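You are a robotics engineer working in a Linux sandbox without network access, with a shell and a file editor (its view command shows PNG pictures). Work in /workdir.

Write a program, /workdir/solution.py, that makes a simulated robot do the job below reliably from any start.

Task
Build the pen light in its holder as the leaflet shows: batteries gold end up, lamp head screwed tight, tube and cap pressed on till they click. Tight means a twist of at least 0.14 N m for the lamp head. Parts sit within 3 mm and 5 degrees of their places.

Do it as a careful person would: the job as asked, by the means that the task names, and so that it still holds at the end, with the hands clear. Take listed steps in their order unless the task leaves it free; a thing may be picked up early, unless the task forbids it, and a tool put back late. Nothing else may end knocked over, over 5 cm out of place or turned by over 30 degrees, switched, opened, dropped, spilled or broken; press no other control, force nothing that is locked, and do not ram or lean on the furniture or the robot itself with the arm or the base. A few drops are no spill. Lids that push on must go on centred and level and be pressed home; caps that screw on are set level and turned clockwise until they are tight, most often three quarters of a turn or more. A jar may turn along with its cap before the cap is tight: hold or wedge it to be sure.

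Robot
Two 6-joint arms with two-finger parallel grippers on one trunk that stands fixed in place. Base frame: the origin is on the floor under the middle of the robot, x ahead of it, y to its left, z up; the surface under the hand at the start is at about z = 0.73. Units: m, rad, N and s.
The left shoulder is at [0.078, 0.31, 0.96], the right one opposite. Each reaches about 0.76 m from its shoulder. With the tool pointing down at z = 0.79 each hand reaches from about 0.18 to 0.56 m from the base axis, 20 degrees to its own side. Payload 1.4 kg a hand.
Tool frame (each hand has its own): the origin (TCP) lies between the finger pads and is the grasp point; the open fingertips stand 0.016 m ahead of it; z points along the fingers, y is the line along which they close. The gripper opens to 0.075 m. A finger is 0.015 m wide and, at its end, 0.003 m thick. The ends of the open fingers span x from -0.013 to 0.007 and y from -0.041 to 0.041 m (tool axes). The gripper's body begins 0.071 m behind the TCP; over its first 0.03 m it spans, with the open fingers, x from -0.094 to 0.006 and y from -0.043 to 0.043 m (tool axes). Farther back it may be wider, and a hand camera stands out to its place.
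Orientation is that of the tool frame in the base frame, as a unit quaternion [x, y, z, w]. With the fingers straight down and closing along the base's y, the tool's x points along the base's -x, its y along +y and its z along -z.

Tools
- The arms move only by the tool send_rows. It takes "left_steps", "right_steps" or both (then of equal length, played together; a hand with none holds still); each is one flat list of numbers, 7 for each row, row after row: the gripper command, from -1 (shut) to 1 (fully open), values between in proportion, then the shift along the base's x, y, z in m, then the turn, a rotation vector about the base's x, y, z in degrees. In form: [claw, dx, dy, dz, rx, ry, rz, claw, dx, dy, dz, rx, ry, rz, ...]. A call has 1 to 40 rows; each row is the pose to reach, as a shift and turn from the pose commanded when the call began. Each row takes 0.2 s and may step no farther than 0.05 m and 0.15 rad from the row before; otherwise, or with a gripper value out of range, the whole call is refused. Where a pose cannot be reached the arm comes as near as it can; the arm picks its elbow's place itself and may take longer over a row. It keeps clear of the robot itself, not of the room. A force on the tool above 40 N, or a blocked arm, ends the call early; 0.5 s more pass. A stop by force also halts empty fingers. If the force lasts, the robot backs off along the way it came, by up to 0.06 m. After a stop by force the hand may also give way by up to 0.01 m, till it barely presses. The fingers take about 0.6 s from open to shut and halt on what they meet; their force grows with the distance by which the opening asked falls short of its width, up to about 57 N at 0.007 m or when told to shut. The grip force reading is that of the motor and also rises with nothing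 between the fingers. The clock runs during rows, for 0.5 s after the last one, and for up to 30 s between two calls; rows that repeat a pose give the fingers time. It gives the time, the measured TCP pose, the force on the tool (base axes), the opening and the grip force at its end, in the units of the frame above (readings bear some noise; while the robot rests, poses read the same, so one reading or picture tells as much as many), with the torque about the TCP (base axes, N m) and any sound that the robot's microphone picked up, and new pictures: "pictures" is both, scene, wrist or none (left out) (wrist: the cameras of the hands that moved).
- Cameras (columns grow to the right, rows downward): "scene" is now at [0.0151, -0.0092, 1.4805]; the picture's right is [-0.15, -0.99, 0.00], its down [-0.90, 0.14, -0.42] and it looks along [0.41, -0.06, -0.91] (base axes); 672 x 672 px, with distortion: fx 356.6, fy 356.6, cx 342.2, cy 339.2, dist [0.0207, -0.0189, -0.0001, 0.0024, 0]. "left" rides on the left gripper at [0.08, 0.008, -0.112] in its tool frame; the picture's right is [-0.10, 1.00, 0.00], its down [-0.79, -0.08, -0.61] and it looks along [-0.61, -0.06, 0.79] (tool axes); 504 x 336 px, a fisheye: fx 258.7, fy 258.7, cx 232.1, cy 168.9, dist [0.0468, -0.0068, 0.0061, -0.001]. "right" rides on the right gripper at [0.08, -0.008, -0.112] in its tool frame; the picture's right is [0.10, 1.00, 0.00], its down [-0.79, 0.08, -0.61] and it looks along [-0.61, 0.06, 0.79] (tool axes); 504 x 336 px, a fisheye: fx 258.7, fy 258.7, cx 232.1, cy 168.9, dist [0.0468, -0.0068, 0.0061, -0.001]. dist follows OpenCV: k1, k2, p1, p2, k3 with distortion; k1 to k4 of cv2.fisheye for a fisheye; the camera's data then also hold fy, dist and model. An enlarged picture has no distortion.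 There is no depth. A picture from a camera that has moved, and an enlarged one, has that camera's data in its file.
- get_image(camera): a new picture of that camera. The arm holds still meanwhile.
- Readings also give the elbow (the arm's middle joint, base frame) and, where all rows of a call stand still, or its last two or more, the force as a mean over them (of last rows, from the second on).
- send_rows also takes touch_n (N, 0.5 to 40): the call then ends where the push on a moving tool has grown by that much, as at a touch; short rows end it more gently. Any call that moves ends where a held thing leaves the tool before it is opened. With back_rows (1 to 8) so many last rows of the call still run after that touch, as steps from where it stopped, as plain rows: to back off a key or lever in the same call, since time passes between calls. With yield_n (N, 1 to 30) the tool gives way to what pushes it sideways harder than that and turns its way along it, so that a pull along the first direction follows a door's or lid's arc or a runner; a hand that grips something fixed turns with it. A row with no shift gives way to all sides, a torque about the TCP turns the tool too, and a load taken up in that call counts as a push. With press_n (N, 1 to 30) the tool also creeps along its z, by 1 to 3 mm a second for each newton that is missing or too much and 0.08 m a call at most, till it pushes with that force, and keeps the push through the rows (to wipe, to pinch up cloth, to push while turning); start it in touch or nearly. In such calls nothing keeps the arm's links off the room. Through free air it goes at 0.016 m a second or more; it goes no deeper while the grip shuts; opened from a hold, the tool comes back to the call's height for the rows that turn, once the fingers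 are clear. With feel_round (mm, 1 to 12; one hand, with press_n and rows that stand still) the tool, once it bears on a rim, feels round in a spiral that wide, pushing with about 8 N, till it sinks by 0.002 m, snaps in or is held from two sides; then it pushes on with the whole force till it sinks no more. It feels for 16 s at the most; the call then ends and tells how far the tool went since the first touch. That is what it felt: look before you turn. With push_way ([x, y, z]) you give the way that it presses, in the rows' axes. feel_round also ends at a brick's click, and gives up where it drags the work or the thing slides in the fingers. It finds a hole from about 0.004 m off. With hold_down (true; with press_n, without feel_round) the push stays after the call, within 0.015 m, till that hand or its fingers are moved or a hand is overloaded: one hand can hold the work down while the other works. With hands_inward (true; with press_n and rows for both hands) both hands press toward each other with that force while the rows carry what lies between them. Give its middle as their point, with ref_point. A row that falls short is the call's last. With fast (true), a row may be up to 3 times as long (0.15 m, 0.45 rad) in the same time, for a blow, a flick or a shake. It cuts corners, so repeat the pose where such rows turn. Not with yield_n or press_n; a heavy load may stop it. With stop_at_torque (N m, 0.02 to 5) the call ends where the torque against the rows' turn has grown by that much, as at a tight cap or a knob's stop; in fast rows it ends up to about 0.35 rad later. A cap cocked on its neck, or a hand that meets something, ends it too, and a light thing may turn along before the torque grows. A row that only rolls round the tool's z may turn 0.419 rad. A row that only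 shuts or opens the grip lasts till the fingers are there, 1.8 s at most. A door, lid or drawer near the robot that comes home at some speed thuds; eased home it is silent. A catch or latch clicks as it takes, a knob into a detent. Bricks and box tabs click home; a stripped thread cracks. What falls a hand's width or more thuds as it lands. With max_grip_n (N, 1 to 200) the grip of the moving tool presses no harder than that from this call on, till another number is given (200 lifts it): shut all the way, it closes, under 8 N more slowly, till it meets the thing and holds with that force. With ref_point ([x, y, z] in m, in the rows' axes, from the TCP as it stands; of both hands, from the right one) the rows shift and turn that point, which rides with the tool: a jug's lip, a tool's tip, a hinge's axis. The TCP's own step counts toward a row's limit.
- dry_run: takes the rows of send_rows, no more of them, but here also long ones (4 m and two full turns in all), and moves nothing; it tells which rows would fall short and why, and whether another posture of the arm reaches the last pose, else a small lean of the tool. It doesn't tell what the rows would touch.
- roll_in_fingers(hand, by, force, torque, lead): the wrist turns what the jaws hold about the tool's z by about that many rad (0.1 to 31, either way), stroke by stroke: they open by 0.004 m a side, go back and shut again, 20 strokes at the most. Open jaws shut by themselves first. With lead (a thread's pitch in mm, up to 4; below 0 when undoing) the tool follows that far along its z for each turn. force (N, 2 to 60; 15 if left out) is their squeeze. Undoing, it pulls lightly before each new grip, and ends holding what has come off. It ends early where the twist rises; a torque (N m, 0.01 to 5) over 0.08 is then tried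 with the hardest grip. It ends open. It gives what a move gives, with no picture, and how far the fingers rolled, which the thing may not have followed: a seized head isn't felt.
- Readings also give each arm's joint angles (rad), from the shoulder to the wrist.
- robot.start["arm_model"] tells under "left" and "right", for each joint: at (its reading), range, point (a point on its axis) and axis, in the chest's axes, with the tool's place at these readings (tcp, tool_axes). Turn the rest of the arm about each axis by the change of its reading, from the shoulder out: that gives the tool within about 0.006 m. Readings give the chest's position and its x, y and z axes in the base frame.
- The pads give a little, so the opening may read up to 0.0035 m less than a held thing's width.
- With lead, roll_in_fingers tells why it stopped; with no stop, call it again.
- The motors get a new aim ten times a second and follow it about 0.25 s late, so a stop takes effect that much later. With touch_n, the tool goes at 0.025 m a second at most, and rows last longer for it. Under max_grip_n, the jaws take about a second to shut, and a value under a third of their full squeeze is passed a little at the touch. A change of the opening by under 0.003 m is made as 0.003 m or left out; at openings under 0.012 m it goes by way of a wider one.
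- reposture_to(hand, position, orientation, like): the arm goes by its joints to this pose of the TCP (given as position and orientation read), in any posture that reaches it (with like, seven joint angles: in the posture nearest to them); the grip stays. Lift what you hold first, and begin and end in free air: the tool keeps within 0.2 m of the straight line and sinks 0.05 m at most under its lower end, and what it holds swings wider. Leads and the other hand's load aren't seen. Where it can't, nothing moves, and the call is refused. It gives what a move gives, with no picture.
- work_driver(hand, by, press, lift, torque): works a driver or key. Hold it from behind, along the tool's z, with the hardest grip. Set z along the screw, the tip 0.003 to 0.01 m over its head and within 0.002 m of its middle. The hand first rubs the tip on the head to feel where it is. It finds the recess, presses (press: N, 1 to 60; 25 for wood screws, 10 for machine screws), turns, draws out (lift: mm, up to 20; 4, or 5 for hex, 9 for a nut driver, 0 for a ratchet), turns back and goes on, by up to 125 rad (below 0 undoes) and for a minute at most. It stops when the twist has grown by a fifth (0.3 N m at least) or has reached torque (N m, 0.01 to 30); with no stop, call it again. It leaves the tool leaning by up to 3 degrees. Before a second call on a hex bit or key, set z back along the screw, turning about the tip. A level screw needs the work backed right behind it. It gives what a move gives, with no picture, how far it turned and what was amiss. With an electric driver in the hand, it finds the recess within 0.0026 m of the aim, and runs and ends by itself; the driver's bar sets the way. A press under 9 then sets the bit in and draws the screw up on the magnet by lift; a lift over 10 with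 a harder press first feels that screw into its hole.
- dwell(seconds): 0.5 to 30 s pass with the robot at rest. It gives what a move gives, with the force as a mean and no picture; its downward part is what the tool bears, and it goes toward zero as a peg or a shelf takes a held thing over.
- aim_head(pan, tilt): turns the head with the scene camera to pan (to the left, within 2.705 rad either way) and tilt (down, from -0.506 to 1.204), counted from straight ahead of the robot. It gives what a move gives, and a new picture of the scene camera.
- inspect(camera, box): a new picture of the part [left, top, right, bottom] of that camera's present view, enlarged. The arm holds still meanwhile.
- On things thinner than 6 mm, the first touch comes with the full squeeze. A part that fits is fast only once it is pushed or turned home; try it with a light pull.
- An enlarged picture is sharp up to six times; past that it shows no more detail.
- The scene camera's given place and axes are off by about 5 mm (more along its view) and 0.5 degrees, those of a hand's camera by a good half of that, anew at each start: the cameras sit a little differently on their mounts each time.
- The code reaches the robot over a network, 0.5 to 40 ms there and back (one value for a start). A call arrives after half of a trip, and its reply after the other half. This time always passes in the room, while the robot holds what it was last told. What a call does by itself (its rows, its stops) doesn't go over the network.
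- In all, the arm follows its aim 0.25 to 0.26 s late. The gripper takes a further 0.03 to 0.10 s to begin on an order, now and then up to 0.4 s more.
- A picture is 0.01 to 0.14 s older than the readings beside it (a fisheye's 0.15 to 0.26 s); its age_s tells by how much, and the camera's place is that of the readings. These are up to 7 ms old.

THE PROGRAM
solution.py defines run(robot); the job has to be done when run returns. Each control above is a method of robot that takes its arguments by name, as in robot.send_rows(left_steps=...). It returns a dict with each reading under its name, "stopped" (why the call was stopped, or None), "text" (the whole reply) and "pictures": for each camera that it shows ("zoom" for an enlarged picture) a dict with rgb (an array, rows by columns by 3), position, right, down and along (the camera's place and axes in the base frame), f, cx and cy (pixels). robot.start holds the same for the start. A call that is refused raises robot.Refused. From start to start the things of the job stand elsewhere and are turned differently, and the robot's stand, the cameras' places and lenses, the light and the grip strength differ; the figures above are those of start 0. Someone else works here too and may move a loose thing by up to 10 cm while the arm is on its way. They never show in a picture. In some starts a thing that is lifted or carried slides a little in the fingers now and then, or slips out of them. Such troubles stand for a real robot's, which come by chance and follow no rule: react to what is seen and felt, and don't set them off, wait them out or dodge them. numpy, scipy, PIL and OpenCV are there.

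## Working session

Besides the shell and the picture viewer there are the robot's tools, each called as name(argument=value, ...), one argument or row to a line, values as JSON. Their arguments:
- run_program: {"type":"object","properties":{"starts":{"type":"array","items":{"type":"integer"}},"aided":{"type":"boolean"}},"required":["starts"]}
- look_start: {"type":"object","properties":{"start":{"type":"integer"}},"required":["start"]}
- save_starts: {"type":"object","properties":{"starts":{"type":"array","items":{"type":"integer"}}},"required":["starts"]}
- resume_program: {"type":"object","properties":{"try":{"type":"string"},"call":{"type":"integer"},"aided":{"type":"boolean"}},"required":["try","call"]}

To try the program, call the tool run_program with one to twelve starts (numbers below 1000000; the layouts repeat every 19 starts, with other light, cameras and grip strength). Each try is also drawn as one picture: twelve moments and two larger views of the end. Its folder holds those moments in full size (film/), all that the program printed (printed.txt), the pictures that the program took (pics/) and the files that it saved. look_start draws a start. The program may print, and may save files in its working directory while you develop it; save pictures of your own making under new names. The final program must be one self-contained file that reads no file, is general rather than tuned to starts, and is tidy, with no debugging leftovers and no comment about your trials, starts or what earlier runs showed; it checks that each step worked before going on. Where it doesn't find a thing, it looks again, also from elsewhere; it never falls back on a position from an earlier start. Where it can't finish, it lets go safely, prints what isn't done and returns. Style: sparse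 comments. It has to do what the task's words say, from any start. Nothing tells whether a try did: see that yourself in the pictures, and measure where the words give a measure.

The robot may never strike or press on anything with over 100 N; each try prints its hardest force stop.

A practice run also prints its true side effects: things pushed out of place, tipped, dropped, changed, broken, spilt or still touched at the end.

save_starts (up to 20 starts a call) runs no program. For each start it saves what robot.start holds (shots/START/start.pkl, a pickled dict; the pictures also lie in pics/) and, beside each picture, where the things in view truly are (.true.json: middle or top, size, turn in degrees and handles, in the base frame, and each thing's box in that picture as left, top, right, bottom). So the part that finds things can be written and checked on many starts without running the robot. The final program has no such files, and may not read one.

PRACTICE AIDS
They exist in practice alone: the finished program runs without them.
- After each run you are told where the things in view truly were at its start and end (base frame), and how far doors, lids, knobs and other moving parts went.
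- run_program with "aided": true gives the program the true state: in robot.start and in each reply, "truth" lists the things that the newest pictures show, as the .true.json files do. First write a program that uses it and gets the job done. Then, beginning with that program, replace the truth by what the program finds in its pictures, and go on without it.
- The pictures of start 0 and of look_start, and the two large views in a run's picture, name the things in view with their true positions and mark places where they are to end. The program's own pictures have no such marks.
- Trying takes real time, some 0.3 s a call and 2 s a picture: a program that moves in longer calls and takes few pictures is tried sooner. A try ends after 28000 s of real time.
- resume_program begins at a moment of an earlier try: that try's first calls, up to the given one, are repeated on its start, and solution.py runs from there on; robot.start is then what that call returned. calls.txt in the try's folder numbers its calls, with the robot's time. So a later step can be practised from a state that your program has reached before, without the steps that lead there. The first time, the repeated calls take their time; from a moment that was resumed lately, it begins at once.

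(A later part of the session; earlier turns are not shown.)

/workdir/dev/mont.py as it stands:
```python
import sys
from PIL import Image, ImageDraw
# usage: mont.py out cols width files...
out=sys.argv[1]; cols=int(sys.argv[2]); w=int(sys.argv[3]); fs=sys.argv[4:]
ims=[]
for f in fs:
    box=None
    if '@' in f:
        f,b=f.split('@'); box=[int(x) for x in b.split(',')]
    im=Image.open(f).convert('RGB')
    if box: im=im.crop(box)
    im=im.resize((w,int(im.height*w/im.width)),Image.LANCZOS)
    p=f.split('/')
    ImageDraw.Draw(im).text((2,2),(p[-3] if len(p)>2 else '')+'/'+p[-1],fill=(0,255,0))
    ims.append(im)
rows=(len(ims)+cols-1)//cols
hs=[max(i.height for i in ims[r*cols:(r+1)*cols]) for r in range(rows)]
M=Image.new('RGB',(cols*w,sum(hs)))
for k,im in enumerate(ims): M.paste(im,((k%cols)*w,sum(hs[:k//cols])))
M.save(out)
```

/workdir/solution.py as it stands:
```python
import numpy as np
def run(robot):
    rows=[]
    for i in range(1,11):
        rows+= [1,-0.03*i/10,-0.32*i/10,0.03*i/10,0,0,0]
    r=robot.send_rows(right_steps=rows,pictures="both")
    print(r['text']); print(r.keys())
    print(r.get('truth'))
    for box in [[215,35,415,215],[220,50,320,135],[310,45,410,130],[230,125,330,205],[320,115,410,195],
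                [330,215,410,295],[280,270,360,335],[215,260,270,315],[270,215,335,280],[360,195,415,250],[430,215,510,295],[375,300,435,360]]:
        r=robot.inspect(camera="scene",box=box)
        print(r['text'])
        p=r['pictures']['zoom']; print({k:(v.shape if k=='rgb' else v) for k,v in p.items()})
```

save_starts(
  starts=[39,40,41,42,43,44,45,46,47,48,49,50,51,52,53,54,55,56,57,58],
)

```text
shots/39: start.pkl, pics/000_scene.true.json, pics/000_right.true.json, pics/000_left.true.json
shots/40: start.pkl, pics/000_scene.true.json, pics/000_right.true.json, pics/000_left.true.json
shots/41: start.pkl, pics/000_scene.true.json, pics/000_right.true.json, pics/000_left.true.json
shots/42: start.pkl, pics/000_scene.true.json, pics/000_right.true.json, pics/000_left.true.json
shots/43: start.pkl, pics/000_scene.true.json, pics/000_right.true.json, pics/000_left.true.json
shots/44: start.pkl, pics/000_scene.true.json, pics/000_right.true.json, pics/000_left.true.json
shots/45: start.pkl, pics/000_scene.true.json, pics/000_right.true.json, pics/000_left.true.json
shots/46: start.pkl, pics/000_scene.true.json, pics/000_right.true.json, pics/000_left.true.json
shots/47: start.pkl, pics/000_scene.true.json, pics/000_right.true.json, pics/000_left.true.json
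shots/48: start.pkl, pics/000_scene.true.json, pics/000_right.true.json, pics/000_left.true.json
shots/49: start.pkl, pics/000_scene.true.json, pics/000_right.true.json, pics/000_left.true.json
shots/50: start.pkl, pics/000_scene.true.json, pics/000_right.true.json, pics/000_left.true.json
shots/51: start.pkl, pics/000_scene.true.json, pics/000_right.true.json, pics/000_left.true.json
shots/52: start.pkl, pics/000_scene.true.json, pics/000_right.true.json, pics/000_left.true.json
shots/53: start.pkl, pics/000_scene.true.json, pics/000_right.true.json, pics/000_left.true.json
shots/54: start.pkl, pics/000_scene.true.json, pics/000_right.true.json, pics/000_left.true.json
shots/55: start.pkl, pics/000_scene.true.json, pics/000_right.true.json, pics/000_left.true.json
shots/56: start.pkl, pics/000_scene.true.json, pics/000_right.true.json, pics/000_left.true.json
shots/57: start.pkl, pics/000_scene.true.json, pics/000_right.true.json, pics/000_left.true.json
shots/58: start.pkl, pics/000_scene.true.json, pics/000_right.true.json, pics/000_left.true.json
```

```bash
cd /workdir; cat > dev/st.py <<'EOF'
import json,pickle,numpy as np
def things(s):
    seen={}
    for c in ['scene','right','left']:
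        d=json.load(open(f'shots/{s}/pics/000_{c}.true.json'))
        for t in d['things']: seen[(t['name'],tuple(t['centre']))]=t
    return seen
if __name__=='__main__':
    L={}
    for s in range(59):
        L.setdefault(s%19,{}).update(things(s))
    for k in L: print(k,len(L[k]),[kk[1] for kk in L[k] if 'grip' in kk[0]],end=' | ')
    json.dump({k:list(v.values()) for k,v in L.items()},open('dev/layouts.json','w'))
    print()
    for c in ['scene','left','right']:
        o=[]
        for s in range(59):
            d=pickle.load(open(f'shots/{s}/start.pkl','rb')); im=d['pictures'][c]['rgb']
            if c=='scene':
                p=d['pictures'][c]; X=np.array([0.3,0.0,0.73])-p['position']; u=int(p['cx']+p['f']*(X@p['right'])/(X@p['along']));v=int(p['cy']+p['f']*(X@p['down'])/(X@p['along']))
                m=np.median(im[v-10:v+10,u-10:u+10].reshape(-1,3),0)
            else: m=np.median(im[60:130,180:300].reshape(-1,3),0)
            o.append(m)
        o=np.array(o); r=o[:,0]/o[:,1]; b=o[:,2]/o[:,1]
        print(c,np.median(o,0),[(s,o[s].astype(int).tolist()) for s in range(59) if abs(r[s]-np.median(r))>0.12 or abs(b[s]-np.median(b))>0.1 or o[s,1]<95 or o[s,1]>200])
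EOF
python3 dev/st.py
mkdir -p src; cat > dev/kin.py <<'EOF'
import numpy as np
from scipy.spatial.transform import Rotation
LO=np.array([-2.5,-1.536,0.24,-1.536,-1.536,-2.059]); HI=np.array([2.5,2.059,3.054,1.536,1.536,2.059])
BASE={'left':np.array([.06,.3,.96]),'right':np.array([.06,-.3,.96])}
L1,L2,BEND=0.264,np.hypot(.245,.06),np.arctan2(.06,.245)
def ik(side,p,R):
    w=p-R@np.array([.044,0,.1663])-BASE[side]
    az=np.arctan2(w[1],w[0]); rad=np.array([np.cos(az),np.sin(az),0]); n=np.array([-rad[1],rad[0],0]); up=np.array([0,0,1.])
    z=R[:,2]; q5=np.arcsin(z@n); s=np.arctan2(z@rad,z[2])%(2*np.pi)
    u=rad*np.sin(s)+up*np.cos(s); v=rad*np.cos(s)-up*np.sin(s)
    q6=np.arctan2(R[:,0]@np.cross(z,v),R[:,0]@v)
    j=w-.074*u-.02*rad; d=np.linalg.norm(j)
    c=(d*d-L1*L1-L2*L2)/(2*L1*L2)
    if abs(c)>1: return None
    e=np.arccos(c); q2=np.arctan2(j@rad,j[2])-np.arctan2(L2*np.sin(e),L1+L2*c); q3=e+BEND
    return np.array([az,q2,q3,s-q2-q3,q5,q6])
def rot(psi,th):
    return Rotation.from_euler('ZY',[psi,180-th],degrees=True).as_matrix()
def ok(side,p,R):
    q=ik(side,np.array(p),R)
    return q is not None and (q>LO+[0,.1,.3,.1,.1,.1]).all() and (q<HI-.1).all()
if __name__=='__main__':
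    for p in [(.535,-.15,.83),(.535,0,.83),(.635,0,.83),(.535,-.15,1.03),(.635,0,1.03),(.74,-.05,.75)]:
        print(p)
        for th in range(-10,131,10):
            a=[ps for ps in range(-180,180,5) if ok('right',p,rot(ps,th))]
            segs=np.split(a,np.where(np.diff(a)>5)[0]+1) if a else []
            if a: print('  ',th,[(int(s[0]),int(s[-1])) for s in segs],end='')
        print()
EOF
python3 dev/kin.py
```

```text
0 12 [(0.535, -0.15, 0.777)] | 1 13 [(0.535, 0.0, 0.777)] | 2 13 [(0.535, 0.0, 0.777)] | 3 13 [(0.585, 0.0, 0.777)] | 4 11 [] | 5 13 [(0.585, -0.05, 0.777)] | 6 12 [(0.535, -0.1, 0.777)] | 7 11 [] | 8 12 [(0.535, -0.05, 0.777)] | 9 12 [(0.535, 0.05, 0.777)] | 10 13 [(0.535, -0.15, 0.777)] | 11 12 [(0.535, -0.15, 0.777)] | 12 12 [(0.535, -0.05, 0.777)] | 13 13 [(0.535, -0.15, 0.777)] | 14 13 [(0.535, -0.05, 0.777)] | 15 12 [(0.635, 0.0, 0.777)] | 16 13 [(0.535, -0.05, 0.777)] | 17 13 [(0.535, 0.0, 0.777)] | 18 12 [(0.535, 0.0, 0.777)] | 
scene [161. 148. 110.] [(44, [116, 123, 97])]
left [163. 148. 110.] [(8, [255, 139, 68])]
right [152. 136.  99.] [(33, [158, 124, 82])]
(0.535, -0.15, 0.83)
   -10 [(-100, -65), (100, 135)]   0 [(-95, -50), (85, 130)]   10 [(-95, 130)]   20 [(-85, 120)]   30 [(-75, 110)]   40 [(-70, 105)]   50 [(-65, 100)]   60 [(-65, 100)]   70 [(-60, 95)]   80 [(-55, 90)]   90 [(-45, -30), (65, 80)]
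(0.535, 0, 0.83)
   30 [(-25, 85)]   40 [(-30, 95)]   50 [(-35, 100)]   60 [(-40, 100)]   70 [(-40, 105)]   80 [(-40, 105)]   90 [(-30, 15), (50, 95)]
(0.635, 0, 0.83)
   50 [(-10, 65)]   60 [(-20, 75)]   70 [(-25, 80)]   80 [(-30, 85)]   90 [(-35, 90)]   100 [(-25, 80)]
(0.535, -0.15, 1.03)
   30 [(-15, 50)]   40 [(-35, 70)]   50 [(-45, 80)]   60 [(-50, 85)]   70 [(-50, 85)]   80 [(-50, 85)]   90 [(-45, 80)]   100 [(-30, 65)]
(0.635, 0, 1.03)
   60 [(10, 45)]   70 [(-10, 65)]   80 [(-25, 80)]   90 [(-35, 90)]   100 [(-30, 85)]   110 [(-30, 85)]
(0.74, -0.05, 0.75)
   70 [(5, 35)]   80 [(-5, 45)]   90 [(0, 40)]   100 [(10, 30)]
```

```bash
cd /workdir; cat > src/a_kin.py <<'EOF'
import cv2
import numpy as np
from scipy import ndimage
from scipy.spatial.transform import Rotation

UP = np.array([0.0, 0.0, 1.0])
TABLE = 0.73
SIDES = ("left", "right")


# ---------------------------------------------------------------- geometry

def unit(v):
    return v / np.maximum(np.linalg.norm(v, axis=-1, keepdims=True), 1e-12)


def norm(v):
    return np.linalg.norm(v, axis=-1)


def exp_rot(v):
    return cv2.Rodrigues(np.asarray(v, float))[0]


def log_rot(R):
    return Rotation.from_matrix(R).as_rotvec()


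def pose(p=(0, 0, 0), R=None):
    T = np.eye(4)
    T[:3, 3] = p
    if R is not None:
        T[:3, :3] = R
    return T


def inv(T):
    return pose(-T[:3, :3].T @ T[:3, 3], T[:3, :3].T)


def apply(T, points):
    return np.asarray(points, float) @ T[:3, :3].T + T[:3, 3]


def moved(T, step):
    """T shifted by step[:3] and turned about its own origin by step[3:], in outer axes."""
    turn = exp_rot(step[3:]) if len(step) == 6 else np.eye(3)
    return pose(T[:3, 3] + step[:3], turn @ T[:3, :3])


def gap(T, goal):
    return np.r_[goal[:3, 3] - T[:3, 3], log_rot(goal[:3, :3] @ T[:3, :3].T)]


def tool_axes(heading, tilt):
    """Jaws level, fingers leaning from straight down by tilt toward heading (degrees)."""
    angles = np.stack(np.broadcast_arrays(heading, 180.0 - np.asarray(tilt)), -1)
    return Rotation.from_euler("ZY", angles, degrees=True).as_matrix()


# ---------------------------------------------------------------- arm model

SHOULDER = {"left": np.array([0.06, 0.3, 0.96]), "right": np.array([0.06, -0.3, 0.96])}
UPPER_ARM, FOREARM, BEND = 0.264, np.hypot(0.245, 0.06), np.arctan2(0.06, 0.245)
WRIST_TO_TCP = np.array([0.044, 0.0, 0.1663])
Q_LOW = np.array([-2.5, -1.536, BEND, -1.536, -1.536, -2.059])
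Q_HIGH = np.array([2.5, 2.059, 3.054, 1.536, 1.536, 2.059])


def joints_for(side, T):
    """Joint angles for one or many tool poses; nan where out of reach."""
    x, z = T[..., :3, 0], T[..., :3, 2]
    wrist = T[..., :3, 3] - T[..., :3, :3] @ WRIST_TO_TCP - SHOULDER[side]
    out = unit(wrist * [1, 1, 0])
    pitch = np.arctan2((z * out).sum(-1), z[..., 2]) % (2 * np.pi)
    sin, cos = np.sin(pitch)[..., None], np.cos(pitch)[..., None]
    link, across = out * sin + UP * cos, out * cos - UP * sin
    reach = wrist - 0.074 * link - 0.02 * out
    c = ((reach ** 2).sum(-1) - UPPER_ARM ** 2 - FOREARM ** 2) / (2 * UPPER_ARM * FOREARM)
    elbow = np.arccos(np.where(np.abs(c) <= 1, c, np.nan))
    lift = np.arctan2((reach * out).sum(-1), reach[..., 2])
    lift = lift - np.arctan2(FOREARM * np.sin(elbow), UPPER_ARM + FOREARM * c)
    swing = np.arcsin(np.clip((z * np.cross(UP, out)).sum(-1), -1, 1))
    roll = np.arctan2((x * np.cross(z, across)).sum(-1), (x * across).sum(-1))
    yaw = np.arctan2(out[..., 1], out[..., 0])
    return np.stack([yaw, lift, elbow + BEND, pitch - lift - elbow - BEND, swing, roll], -1)


def chain(side, q):
    """The tool pose, a point on each joint axis, and those axes."""
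    out = np.array([np.cos(q[0]), np.sin(q[0]), 0.0])
    level = np.array([-out[1], out[0], 0.0])

    def lean(angle):
        return out * np.sin(angle) + UP * np.cos(angle)

    pitch = q[1] + q[2] + q[3]
    links = [SHOULDER[side], 0.02 * out, UPPER_ARM * lean(q[1]),
             FOREARM * lean(q[1] + q[2] - BEND), 0.074 * lean(pitch), np.zeros(3)]
    points = np.cumsum(links, 0)
    across = lean(pitch + np.pi / 2)
    z = lean(pitch) * np.cos(q[4]) + level * np.sin(q[4])
    x = across * np.cos(q[5]) + np.cross(z, across) * np.sin(q[5])
    R = np.stack([x, np.cross(z, x), z], 1)
    return pose(points[5] + R @ WRIST_TO_TCP, R), points, np.array([UP, level, level, level, -across, z])


def tool_pose(side, q):
    return chain(side, q)[0]


def jacobian(side, q):
    T, points, axes = chain(side, q)
    return np.r_[np.cross(axes, T[:3, 3] - points).T, axes.T]
EOF
cat > dev/exp1.py <<'EOF'

import pickle, time
def reading(r,side): return pose(r[side+'_position'],Rotation.from_quat(r[side+'_orientation']).as_matrix())
class A:
    def __init__(s,robot,side):
        s.robot=robot; s.side=side; s.cmd=reading(robot.start,side); s.claw=1; s.log=[]
    def go(s,T,n=None,hold=2,**kw):
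        g=gap(s.cmd,T); n=n or int(max(norm(g[:3])/0.035,norm(g[3:])/0.12))+1
        rows=[]
        for i in list(range(1,n+1))+[n]*hold: rows+=[s.claw,*(g[:3]*i/n),*np.degrees(g[3:]*i/n)]
        r=s.robot.send_rows(**{s.side+'_steps':[float(x) for x in rows]},**kw); s.cmd=T
        s.log.append((T,{k:v for k,v in r.items() if k!='pictures'}))
        if r['stopped']: print(r['text'])
        return r
def run(robot):
    R=A(robot,'right'); L=A(robot,'left')
    robot.aim_head(pan=0,tilt=0.95)
    T0=pose([.5,-.1,.95],tool_axes(30,50))
    R.go(T0)
    q0=joints_for('right',T0)
    t=time.time()
    for j in range(6):
        for d in [.005,.01,.02,.04,.06,.062,.064,.06,.055,.05,.04,.03,.02,0,-.03,0]:
            q=q0.copy(); q[j]+=d
            R.go(tool_pose('right',q))
    print('real',time.time()-t)
    r=robot.dwell(seconds=5); R.log.append((R.cmd,r))
    print(r['text'])
    pickle.dump(R.log,open('log.pkl','wb'))
    R.go(pose([.45,-.05,1.05],tool_axes(80,90)))
    r=robot.get_image(camera='scene')
    r=robot.inspect(camera='scene',box=[340,220,540,420])
    T=pose([.45,-.05,1.05],tool_axes(80,90)@exp_rot([0,0,np.pi/2]))
    print(joints_for('right',T),joints_for('right',R.cmd))
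    print(robot.dry_run(right_steps=[1,.3,0,0,0,0,0])['text'])
    r=robot.inspect(camera='right',box=[150,60,350,260]); print(r['pictures']['zoom']['rgb'].shape,r['text'])
    r=robot.inspect(camera='right',box=[100,100,400,200]); print(r['pictures']['zoom']['rgb'].shape,r['text'])
    r=robot.inspect(camera='scene',box=[100,100,400,200]); print(r['pictures']['zoom']['rgb'].shape,r['text'],r.keys())
EOF
cat src/a_kin.py dev/exp1.py > solution.py; python3 -c "
from solution import *
import pickle
d=pickle.load(open('shots/1/start.pkl','rb'))
for s in SIDES:
    T=reading(d,s); q=joints_for(s,T); print(q,d[s+'_joint angles'],gap(T,tool_pose(s,q)))
    q=q+[0,0,0,0,.5,.3]
    print(np.abs(jacobian(s,q)-np.array([gap(tool_pose(s,q),tool_pose(s,q+1e-6*e))/1e-6 for e in np.eye(6)]).T).max())
print(joints_for('right',pose([.45,-.05,1.05],tool_axes(80,90))),joints_for('right',pose([.5,-.1,.95],tool_axes(30,50))))
"
```

```text
[-0.44573443  0.10088375  1.66530415  1.37420936  0.01159997 -0.42972784] [0.445, 0.101, 0.0, 1.665, 1.375, 1.583, 0.431] [ 0.00000000e+00 -2.77555756e-17 -1.11022302e-16  3.87923799e-17
 -1.34636607e-16 -6.17794536e-17]
1.316499994574727e-07
[-0.50931882  0.09684392  1.76648254  1.28667152 -0.01375988 -0.49726113] [-0.51, 0.098, 0.0, 1.766, 1.288, 1.585, -0.497] [ 0.00000000e+00  0.00000000e+00  0.00000000e+00 -1.79092772e-16
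 -1.66424187e-16 -1.08640364e-16]
1.2722553011101922e-07
[ 2.34385044e-01  2.19311014e-01  2.10410529e+00 -7.52619973e-01
  1.16187836e+00  1.30130464e-16] [ 0.40168752  0.26048967  1.85952092  0.15258802  0.09329355 -0.07859137]
```

run_program(
  starts=[0],
  aided=true,
)

```text
start 0: the program ran to its end; ended at 120 s after 106 calls; force stops 0; side effects: none; picture: runs/006_start0/film.png
truly, at the start (base frame, m): slim battery middle [0.447, 0.026, 0.757], turned -97.0 degrees; slim battery middle [0.443, -0.014, 0.757], turned -97.0 degrees; slim battery middle [0.438, -0.054, 0.757], turned -97.0 degrees; pink liner middle [0.33, -0.195, 0.78], turned -147.0 degrees; lamp head middle [0.513, 0.167, 0.748], turned -172.0 degrees; clear tube middle [0.607, 0.007, 0.747], turned 142.0 degrees; end cap middle [0.674, -0.224, 0.739], turned -150.0 degrees; battery block middle [0.443, -0.014, 0.739], turned -97.0 degrees; pen light grip middle [0.535, -0.15, 0.777], turned -90.0 degrees; blue liner middle [0.49, -0.38, 0.79], turned -90.0 degrees; small parcel middle [0.555, 0.32, 0.76], turned -6.0 degrees; peg block middle [0.535, -0.38, 0.744], turned -90.0 degrees
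truly, at the end (base frame, m): slim battery middle [0.447, 0.026, 0.757], turned -97.0 degrees; slim battery middle [0.443, -0.014, 0.757], turned -97.0 degrees; slim battery middle [0.438, -0.054, 0.757], turned -97.0 degrees; pink liner middle [0.33, -0.195, 0.78], turned -147.0 degrees; lamp head middle [0.513, 0.167, 0.748], turned -172.0 degrees; clear tube middle [0.607, 0.007, 0.747], turned 142.0 degrees; end cap middle [0.674, -0.224, 0.739], turned -150.0 degrees; pen light grip middle [0.535, -0.15, 0.777], turned -90.0 degrees; battery block middle [0.443, -0.014, 0.739], turned -97.0 degrees; small parcel middle [0.555, 0.32, 0.76], turned -6.0 degrees; blue liner middle [0.49, -0.38, 0.79], turned -90.0 degrees
real 79.90251135826111
time: 116.7
left_position: [0.2761, 0.4418, 0.9728]
left_orientation: [-0.009, 1.0, 0.0, -0.004]
left_ft_force: [-0.4, 1.0, 0.5]
left_mean force: [-0.01, 0.02, 0.01]
left_ft_torque: [0.0, -0.05, -0.01]
left_width: 0.075
left_grasp_force: 0.0
left_joint angles: [-0.499, 0.099, 0.0, 1.752, 1.297, 1.574, -0.483]
left_elbow: [0.1011, 0.3221, 1.2229]
right_position: [0.5041, -0.1006, 0.9582]
right_orientation: [-0.238, 0.869, 0.105, 0.421]
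right_ft_force: [-0.1, 0.1, 1.1]
right_mean force: [-0.64, -0.24, 0.14]
right_ft_torque: [-0.02, -0.07, -0.07]
right_width: 0.075
right_grasp_force: 0.0
right_joint angles: [0.4, 0.251, 0.0, 1.854, 0.145, 1.484, -0.093]
right_elbow: [0.1388, -0.267, 1.216]
chest position: [-0.0, -0.0, 0.96]
chest axes: [[1.0, 0.0, 0.0], [0.0, 1.0, 0.0], [0.0, 0.0, 1.0]]
head pan, tilt: [0.002, 0.949]
[ 0.19191018  0.44602725  1.99281482 -0.86804574  1.20435322  1.57079633] [ 2.34385044e-01  2.19311014e-01  2.10410529e+00 -7.52619973e-01
  1.16187836e+00  1.30130464e-16]
right hand would fall short: row 1 (row 1: the arm is stretched; short by 0.071 m and 0.0 rad; no clear posture reaches the last pose from here)
(504, 504, 3) 2.25 times; it has an f, cx and cy of its own
(504, 504, 3) 1.47 times; it has an f, cx and cy of its own
(672, 672, 3) 2.24 times; it has an f, cx and cy of its own dict_keys(['stopped', 'text', '2.24 times; it has an f, cx and cy of its own', 'truth', 'pictures'])
```

```bash
cd /workdir; cat > dev/an1.py <<'EOF'
import sys; sys.path.insert(0,'.')
from solution import *
import pickle
np.set_printoptions(precision=1,suppress=True,linewidth=200)
log=pickle.load(open(sys.argv[1]+'/log.pkl','rb'))
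q0=joints_for('right',log[0][0]); E=[];TT=[]
for i,(T,r) in enumerate(log):
    qc=joints_for('right',T); q=joints_for('right',reading(r,'right'))
    w=np.r_[r.get('right_mean force',r['right_ft_force']),r['right_ft_torque']]
    tau=jacobian('right',q).T@w
    E.append(qc-q);TT.append(tau)
E=np.array(E);TT=np.array(TT)
for j in range(6):
    sl=slice(1+16*j,17+16*j)
    print('joint',j,'cmd',np.array([1000*(joints_for('right',T)-q0)[j] for T,r in log[sl]]))
    print('   err',1000*E[sl,j]); print('   tau*10',10*TT[sl,j]); print('   fit',np.polyfit(E[sl,j],TT[sl,j],1).round(3).tolist())
print(1000*E[-3:]); print(1000*E[:17].T)
EOF
python3 dev/an1.py runs/006_start0; ls runs/006_start0/pics
```

```text
joint 0 cmd [  5.  10.  20.  40.  60.  62.  64.  60.  55.  50.  40.  30.  20.   0. -30.   0.]
   err [-2.7 -0.2  6.9  5.9  8.4  7.3  7.4  4.1  0.2 -1.6 -9.7 -7.  -5.7 -3.5 -9.7  9.9]
   tau*10 [ 1.7 -0.9 -2.4 -3.4 -0.8 -3.  -1.5 -2.3  0.1  1.  -0.   3.   0.7  2.5  0.2 -2.6]
   fit [-22.271, -0.035]
joint 1 cmd [  5.  10.  20.  40.  60.  62.  64.  60.  55.  50.  40.  30.  20.   0. -30.   0.]
   err [ 21.6  26.8  20.6  16.5  18.   20.   21.8  17.8  12.8   8.1  -1.5  -9.4 -19.4 -32.7 -17.   10. ]
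   tau*10 [-3.7 -7.1 -2.6 -3.4 -1.7 -1.  -1.9 -1.9 -1.7 -1.4 -0.7  1.3  0.2  0.3 -2.5 -4.4]
   fit [-7.102, -0.151]
joint 2 cmd [  5.  10.  20.  40.  60.  62.  64.  60.  55.  50.  40.  30.  20.  -0. -30.  -0.]
   err [  6.6  10.5  12.8  19.7  20.6  19.5  16.3  12.    6.4  -0.2  -9.1 -16.3 -18.5 -17.1  -8.1  14.3]
   tau*10 [-7.2 -3.4 -5.9 -7.3 -7.7 -6.3 -7.8 -3.8 -1.5 -1.1  2.9  8.9 10.  11.8  9.2 -5.1]
   fit [-48.395, 0.121]
joint 3 cmd [  5.  10.  20.  40.  60.  62.  64.  60.  55.  50.  40.  30.  20.   0. -30.   0.]
   err [  5.4  10.1  18.   18.4  22.1  18.4  20.8  10.5   6.5   1.8  -8.4  -8.8 -19.4 -19.1 -23.4   7.5]
   tau*10 [-0.7 -2.5 -2.7 -3.6 -2.9 -2.4 -2.6 -1.1 -1.9 -0.4  0.1 -2.8 -1.4 -2.6 -1.8 -2.8]
   fit [-2.524, -0.191]
joint 4 cmd [  5.  10.  20.  40.  60.  62.  64.  60.  55.  50.  40.  30.  20.  -0. -30.  -0.]
   err [ 12.   15.9  14.1   9.3  16.4  18.4  20.4  16.4  12.3   8.4  -3.6 -11.3 -12.1  -8.9 -10.5  11.7]
   tau*10 [-0.5 -0.6 -1.4 -0.6 -0.6 -0.3 -0.6 -1.1 -0.9  0.4 -0.1 -0.1  0.  -0.6 -0.1 -1. ]
   fit [-2.127, -0.036]
joint 5 cmd [  5.  10.  20.  40.  60.  62.  64.  60.  55.  50.  40.  30.  20.   0. -30.   0.]
   err [ -0.9   3.8   8.9  12.5  16.4  13.6  15.6  11.5   6.7   1.7  -8.3 -16.2 -16.8 -10.7 -12.1  13.7]
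   tau*10 [ 0.1 -0.1 -0.7 -0.5 -0.5 -0.5  0.  -0.3 -0.4 -0.1  0.3  0.3  0.4 -0.   0.1 -0.1]
   fit [-2.179, -0.008]
[[ -0.7   9.2   6.6   8.7   9.8 -12.1]
 [  1.    9.7   5.1  10.8   6.6  13.7]
 [  1.    9.7   5.1  10.8   6.6  13.7]]
[[ -5.5  -2.7  -0.2   6.9   5.9   8.4   7.3   7.4   4.1   0.2  -1.6  -9.7  -7.   -5.7  -3.5  -9.7   9.9]
 [ 19.6  20.2  19.   20.8  18.7  18.5  18.   16.2  16.7  17.1  18.6  17.9  19.2  16.5  17.8  18.2  17.3]
 [ 25.6  21.6  22.2  18.1  21.7  22.1  22.3  26.   25.4  14.9  12.5  14.4  10.9  10.3   9.7   9.3   8.7]
 [-31.1 -24.7 -26.  -20.9 -24.2 -23.4 -22.9 -26.3 -26.2 -15.2 -13.9 -16.4 -13.2 -13.5 -14.4 -15.3 -10. ]
 [ 14.   14.   12.2  11.9  12.5   7.    9.3   7.9   7.3  10.4   7.   10.1   8.5   6.7   6.7   6.5   5.7]
 [ -8.6 -10.4  -9.4  -9.9 -10.1  -9.3 -11.2 -11.7 -11.2  -8.7  -9.3  -8.6  -7.9  -7.   -5.2  -4.5  -5.8]]
000_left.json
000_left.png
000_right.json
000_right.png
000_scene.json
000_scene.png
001_scene.json
001_scene.png
121_scene.json
121_scene.png
122_zoom.json
122_zoom.png
124_zoom.json
124_zoom.png
125_zoom.json
125_zoom.png
126_zoom.json
126_zoom.png
```

```bash
cd /workdir; P=runs/006_start0/pics; python3 dev/mont.py tmp/a.png 2 672 $P/121_scene.png $P/122_zoom.png $P/124_zoom.png $P/125_zoom.png; cat $P/124_zoom.json $P/125_zoom.json
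```

```text
{"position": [0.4419, -0.1584, 0.9789], "right": [-0.9764, 0.176, -0.1251], "down": [-0.2063, -0.5888, 0.7815], "along": [0.0639, 0.7889, 0.6113], "f": 583.3, "cx": 202.7, "cy": 276.4, "age_s": 0.189}{"position": [0.4419, -0.1584, 0.9789], "right": [-0.9764, 0.1759, -0.1251], "down": [-0.2062, -0.5889, 0.7815], "along": [0.0638, 0.7888, 0.6113], "f": 380.7, "cx": 214.9, "cy": 284.9, "age_s": 0.175}
```

View /workdir/tmp/a.png

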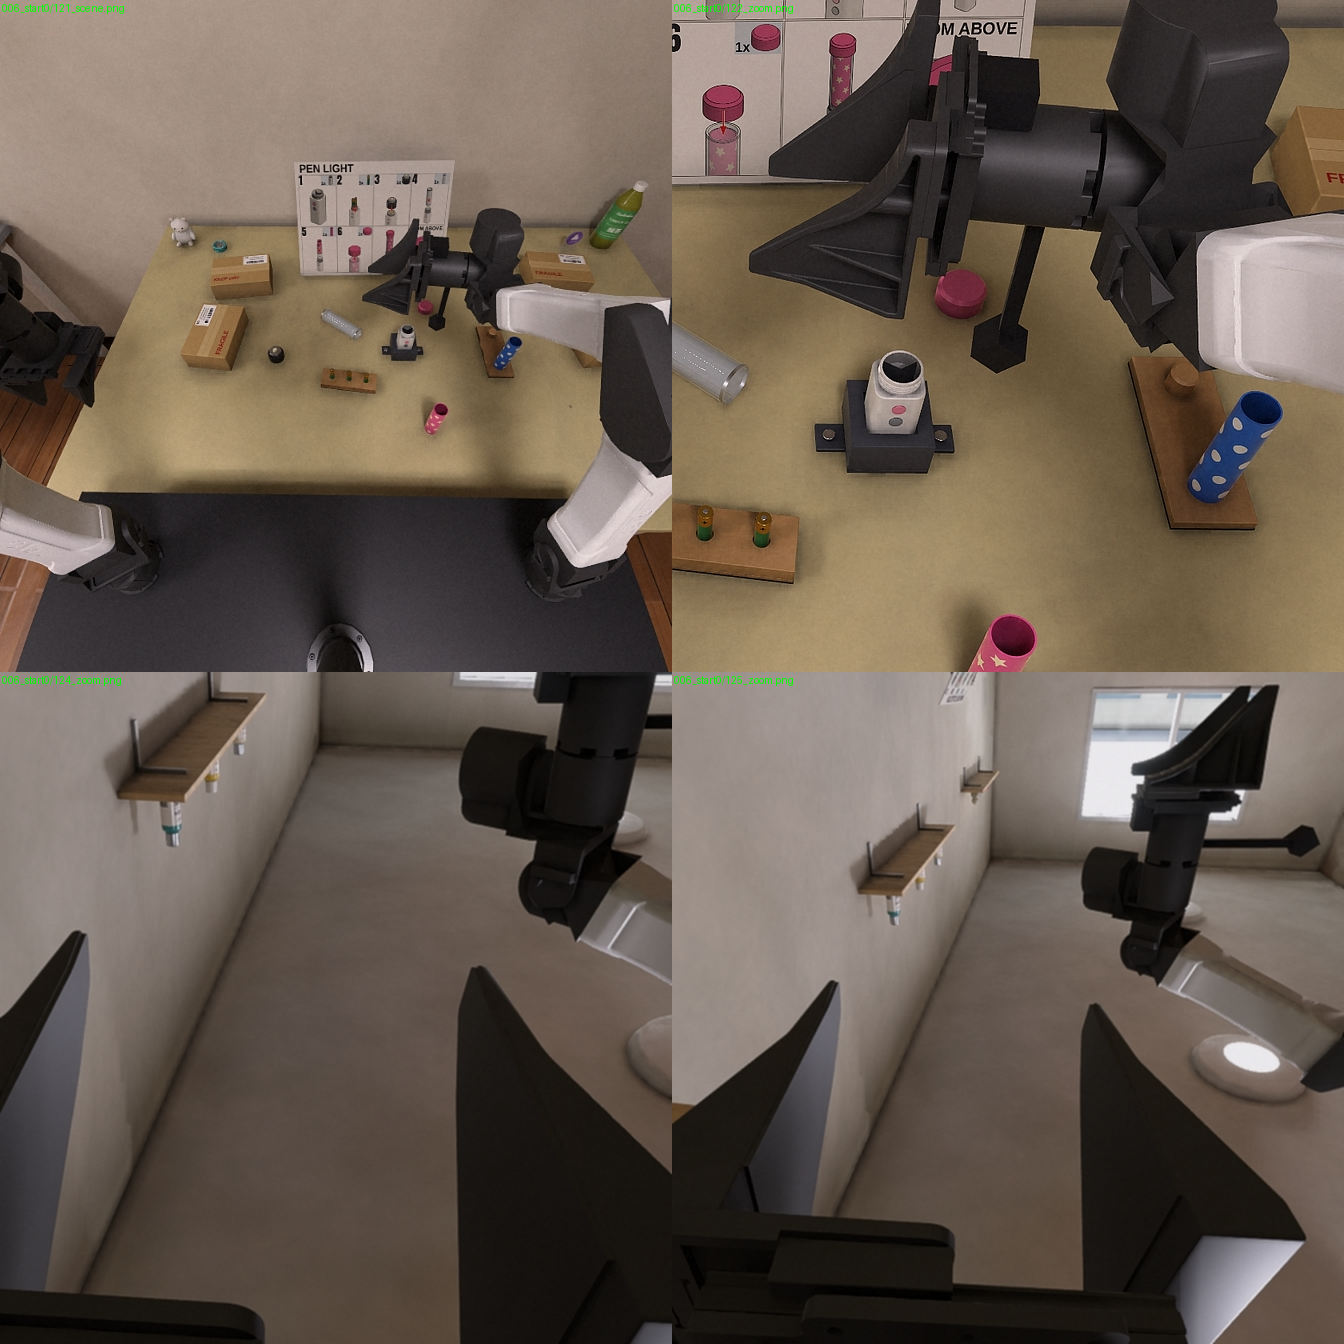

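```bash
cd /workdir; python3 - <<'EOF'
s=open('dev/exp1.py').read()
open('dev/exphead.py','w').write(s[:s.index('def run')]+'''
def cam_pose(p): return pose(p['position'],np.stack([p['right'],p['down'],p['along']],1))
def rawpix(p,X):
    c=apply(inv(cam_pose(p)),np.atleast_2d(X)); K=np.array([[p['f'],0,p['cx']],[0,p['fy'],p['cy']],[0,0,1]])
    if p['model']=='fisheye': return cv2.fisheye.projectPoints(c[None],np.zeros(3),np.zeros(3),K,np.array(p['dist']))[0][0]
    return cv2.projectPoints(c,np.zeros(3),np.zeros(3),K,np.array(p['dist']))[0][:,0]
def zoom(robot,name,p,X,size):
    u=rawpix(p,X)[0]; h=p['f']*size/2/norm(np.array(X)-p['position'])
    return robot.inspect(camera=name,box=[float(v) for v in [u[0]-h,u[1]-h,u[0]+h,u[1]+h]])
''')
EOF
cat > dev/exp2.py <<'EOF'
def run(robot):
    R=A(robot,'right'); L=A(robot,'left')
    sc=robot.aim_head(pan=0,tilt=0.95)['pictures']['scene']
    c=np.array([.36,-.1,1.08]); ray=unit(c-sc['position']); z=unit(np.cross(UP,ray))
    for y in [ray,np.cross(z,ray)]:
        M=np.stack([np.cross(y,z),y,z],1); T=pose(c-M@[-.02,0,-.1],M)
        print(joints_for('right',T))
        R.go(T); zoom(robot,'scene',sc,c,.3)
    R.claw=-1; R.go(T,hold=5); zoom(robot,'scene',sc,c,.3)
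    robot.inspect(camera='right',box=[132,60,332,260]); robot.get_image(camera='right')
    R.claw=.4
    def look(A,p,h,t,X):
        T=pose(p,tool_axes(h,t)); A.go(moved(T,np.array([-.02,0,.95-p[2]]))); A.go(T)
        robot.inspect(camera=A.side,box=[142,30,322,210]); zoom(robot,'scene',sc,X,.12)
        A.go(moved(T,np.array([-.02,0,.95-p[2]])))
    look(R,[.535,-.15,.865],45,35,[.535,-.15,.81])
    look(R,[.65,-.227,.775],10,45,[.674,-.224,.74])
    look(R,[.33,-.195,.86],45,45,[.33,-.195,.81])
    R.go(pose([.27,-.46,.97],tool_axes(0,0)))
    L.claw=.4
    look(L,[.43,.04,.80],-45,40,[.447,.026,.76])
    look(L,[.50,.175,.79],-40,45,[.513,.167,.75])
    look(L,[.58,.02,.80],-38,40,[.607,.007,.747])
    pickle.dump((R.log,L.log),open('log.pkl','wb'))
EOF
cat src/a_kin.py dev/exphead.py dev/exp2.py > solution.py
```

```text
(no output)
```

run_program(
  starts=[0],
  aided=true,
)

```text
start 0: the program ran to its end; ended at 42 s after 40 calls; force stops 0; side effects: none; picture: runs/007_start0/film.png
truly, at the start (base frame, m): slim battery middle [0.447, 0.026, 0.757], turned -97.0 degrees; slim battery middle [0.443, -0.014, 0.757], turned -97.0 degrees; slim battery middle [0.438, -0.054, 0.757], turned -97.0 degrees; pink liner middle [0.33, -0.195, 0.78], turned -147.0 degrees; lamp head middle [0.513, 0.167, 0.748], turned -172.0 degrees; clear tube middle [0.607, 0.007, 0.747], turned 142.0 degrees; end cap middle [0.674, -0.224, 0.739], turned -150.0 degrees; battery block middle [0.443, -0.014, 0.739], turned -97.0 degrees; pen light grip middle [0.535, -0.15, 0.777], turned -90.0 degrees; blue liner middle [0.49, -0.38, 0.79], turned -90.0 degrees; small parcel middle [0.555, 0.32, 0.76], turned -6.0 degrees; peg block middle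 [0.535, -0.38, 0.744], turned -90.0 degrees
truly, at the end (base frame, m): slim battery middle [0.447, 0.026, 0.757], turned -97.0 degrees; slim battery middle [0.443, -0.014, 0.757], turned -97.0 degrees; slim battery middle [0.438, -0.054, 0.757], turned -97.0 degrees; pink liner middle [0.33, -0.195, 0.78], turned -147.0 degrees; lamp head middle [0.513, 0.167, 0.748], turned -172.0 degrees; clear tube middle [0.598, 0.071, 0.747], turned -29.0 degrees; end cap middle [0.674, -0.224, 0.739], turned -150.0 degrees; battery block middle [0.443, -0.014, 0.739], turned -97.0 degrees; pen light grip middle [0.535, -0.15, 0.777], turned -90.0 degrees; small parcel middle [0.555, 0.32, 0.76], turned -6.0 degrees; leaflet middle [0.9, -0.077, 0.863], turned -88.0 degrees; small parcel middle [0.765, 0.29, 0.76], turned -82.0 degrees; blue liner middle [0.49, -0.38, 0.79], turned -90.0 degrees; peg block middle [0.535, -0.38, 0.744], turned -90.0 degrees
[ 0.49431852  0.03549786  2.45865002 -0.92335155  0.78316558 -2.26725155]
[ 0.48722336 -0.04459344  2.37553162 -0.76014186  0.79026073 -0.69645522]
```

```bash
cd /workdir; P=$(ls -d runs/*|tail -1)/pics; ls $P/*.png | xargs -n1 basename | tr '\n' ' '; Z=($P/*zoom.png); python3 dev/mont.py tmp/a.png 2 672 ${Z[@]:0:4};  python3 dev/mont.py tmp/b.png 4 450 ${Z[@]:4:12}
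```

```text
000_left.png 000_right.png 000_scene.png 001_scene.png 003_zoom.png 005_zoom.png 007_zoom.png 008_zoom.png 009_right.png 013_zoom.png 014_zoom.png 019_zoom.png 020_zoom.png 025_zoom.png 026_zoom.png 032_zoom.png 033_zoom.png 038_zoom.png 039_zoom.png 044_zoom.png 045_zoom.png 
```

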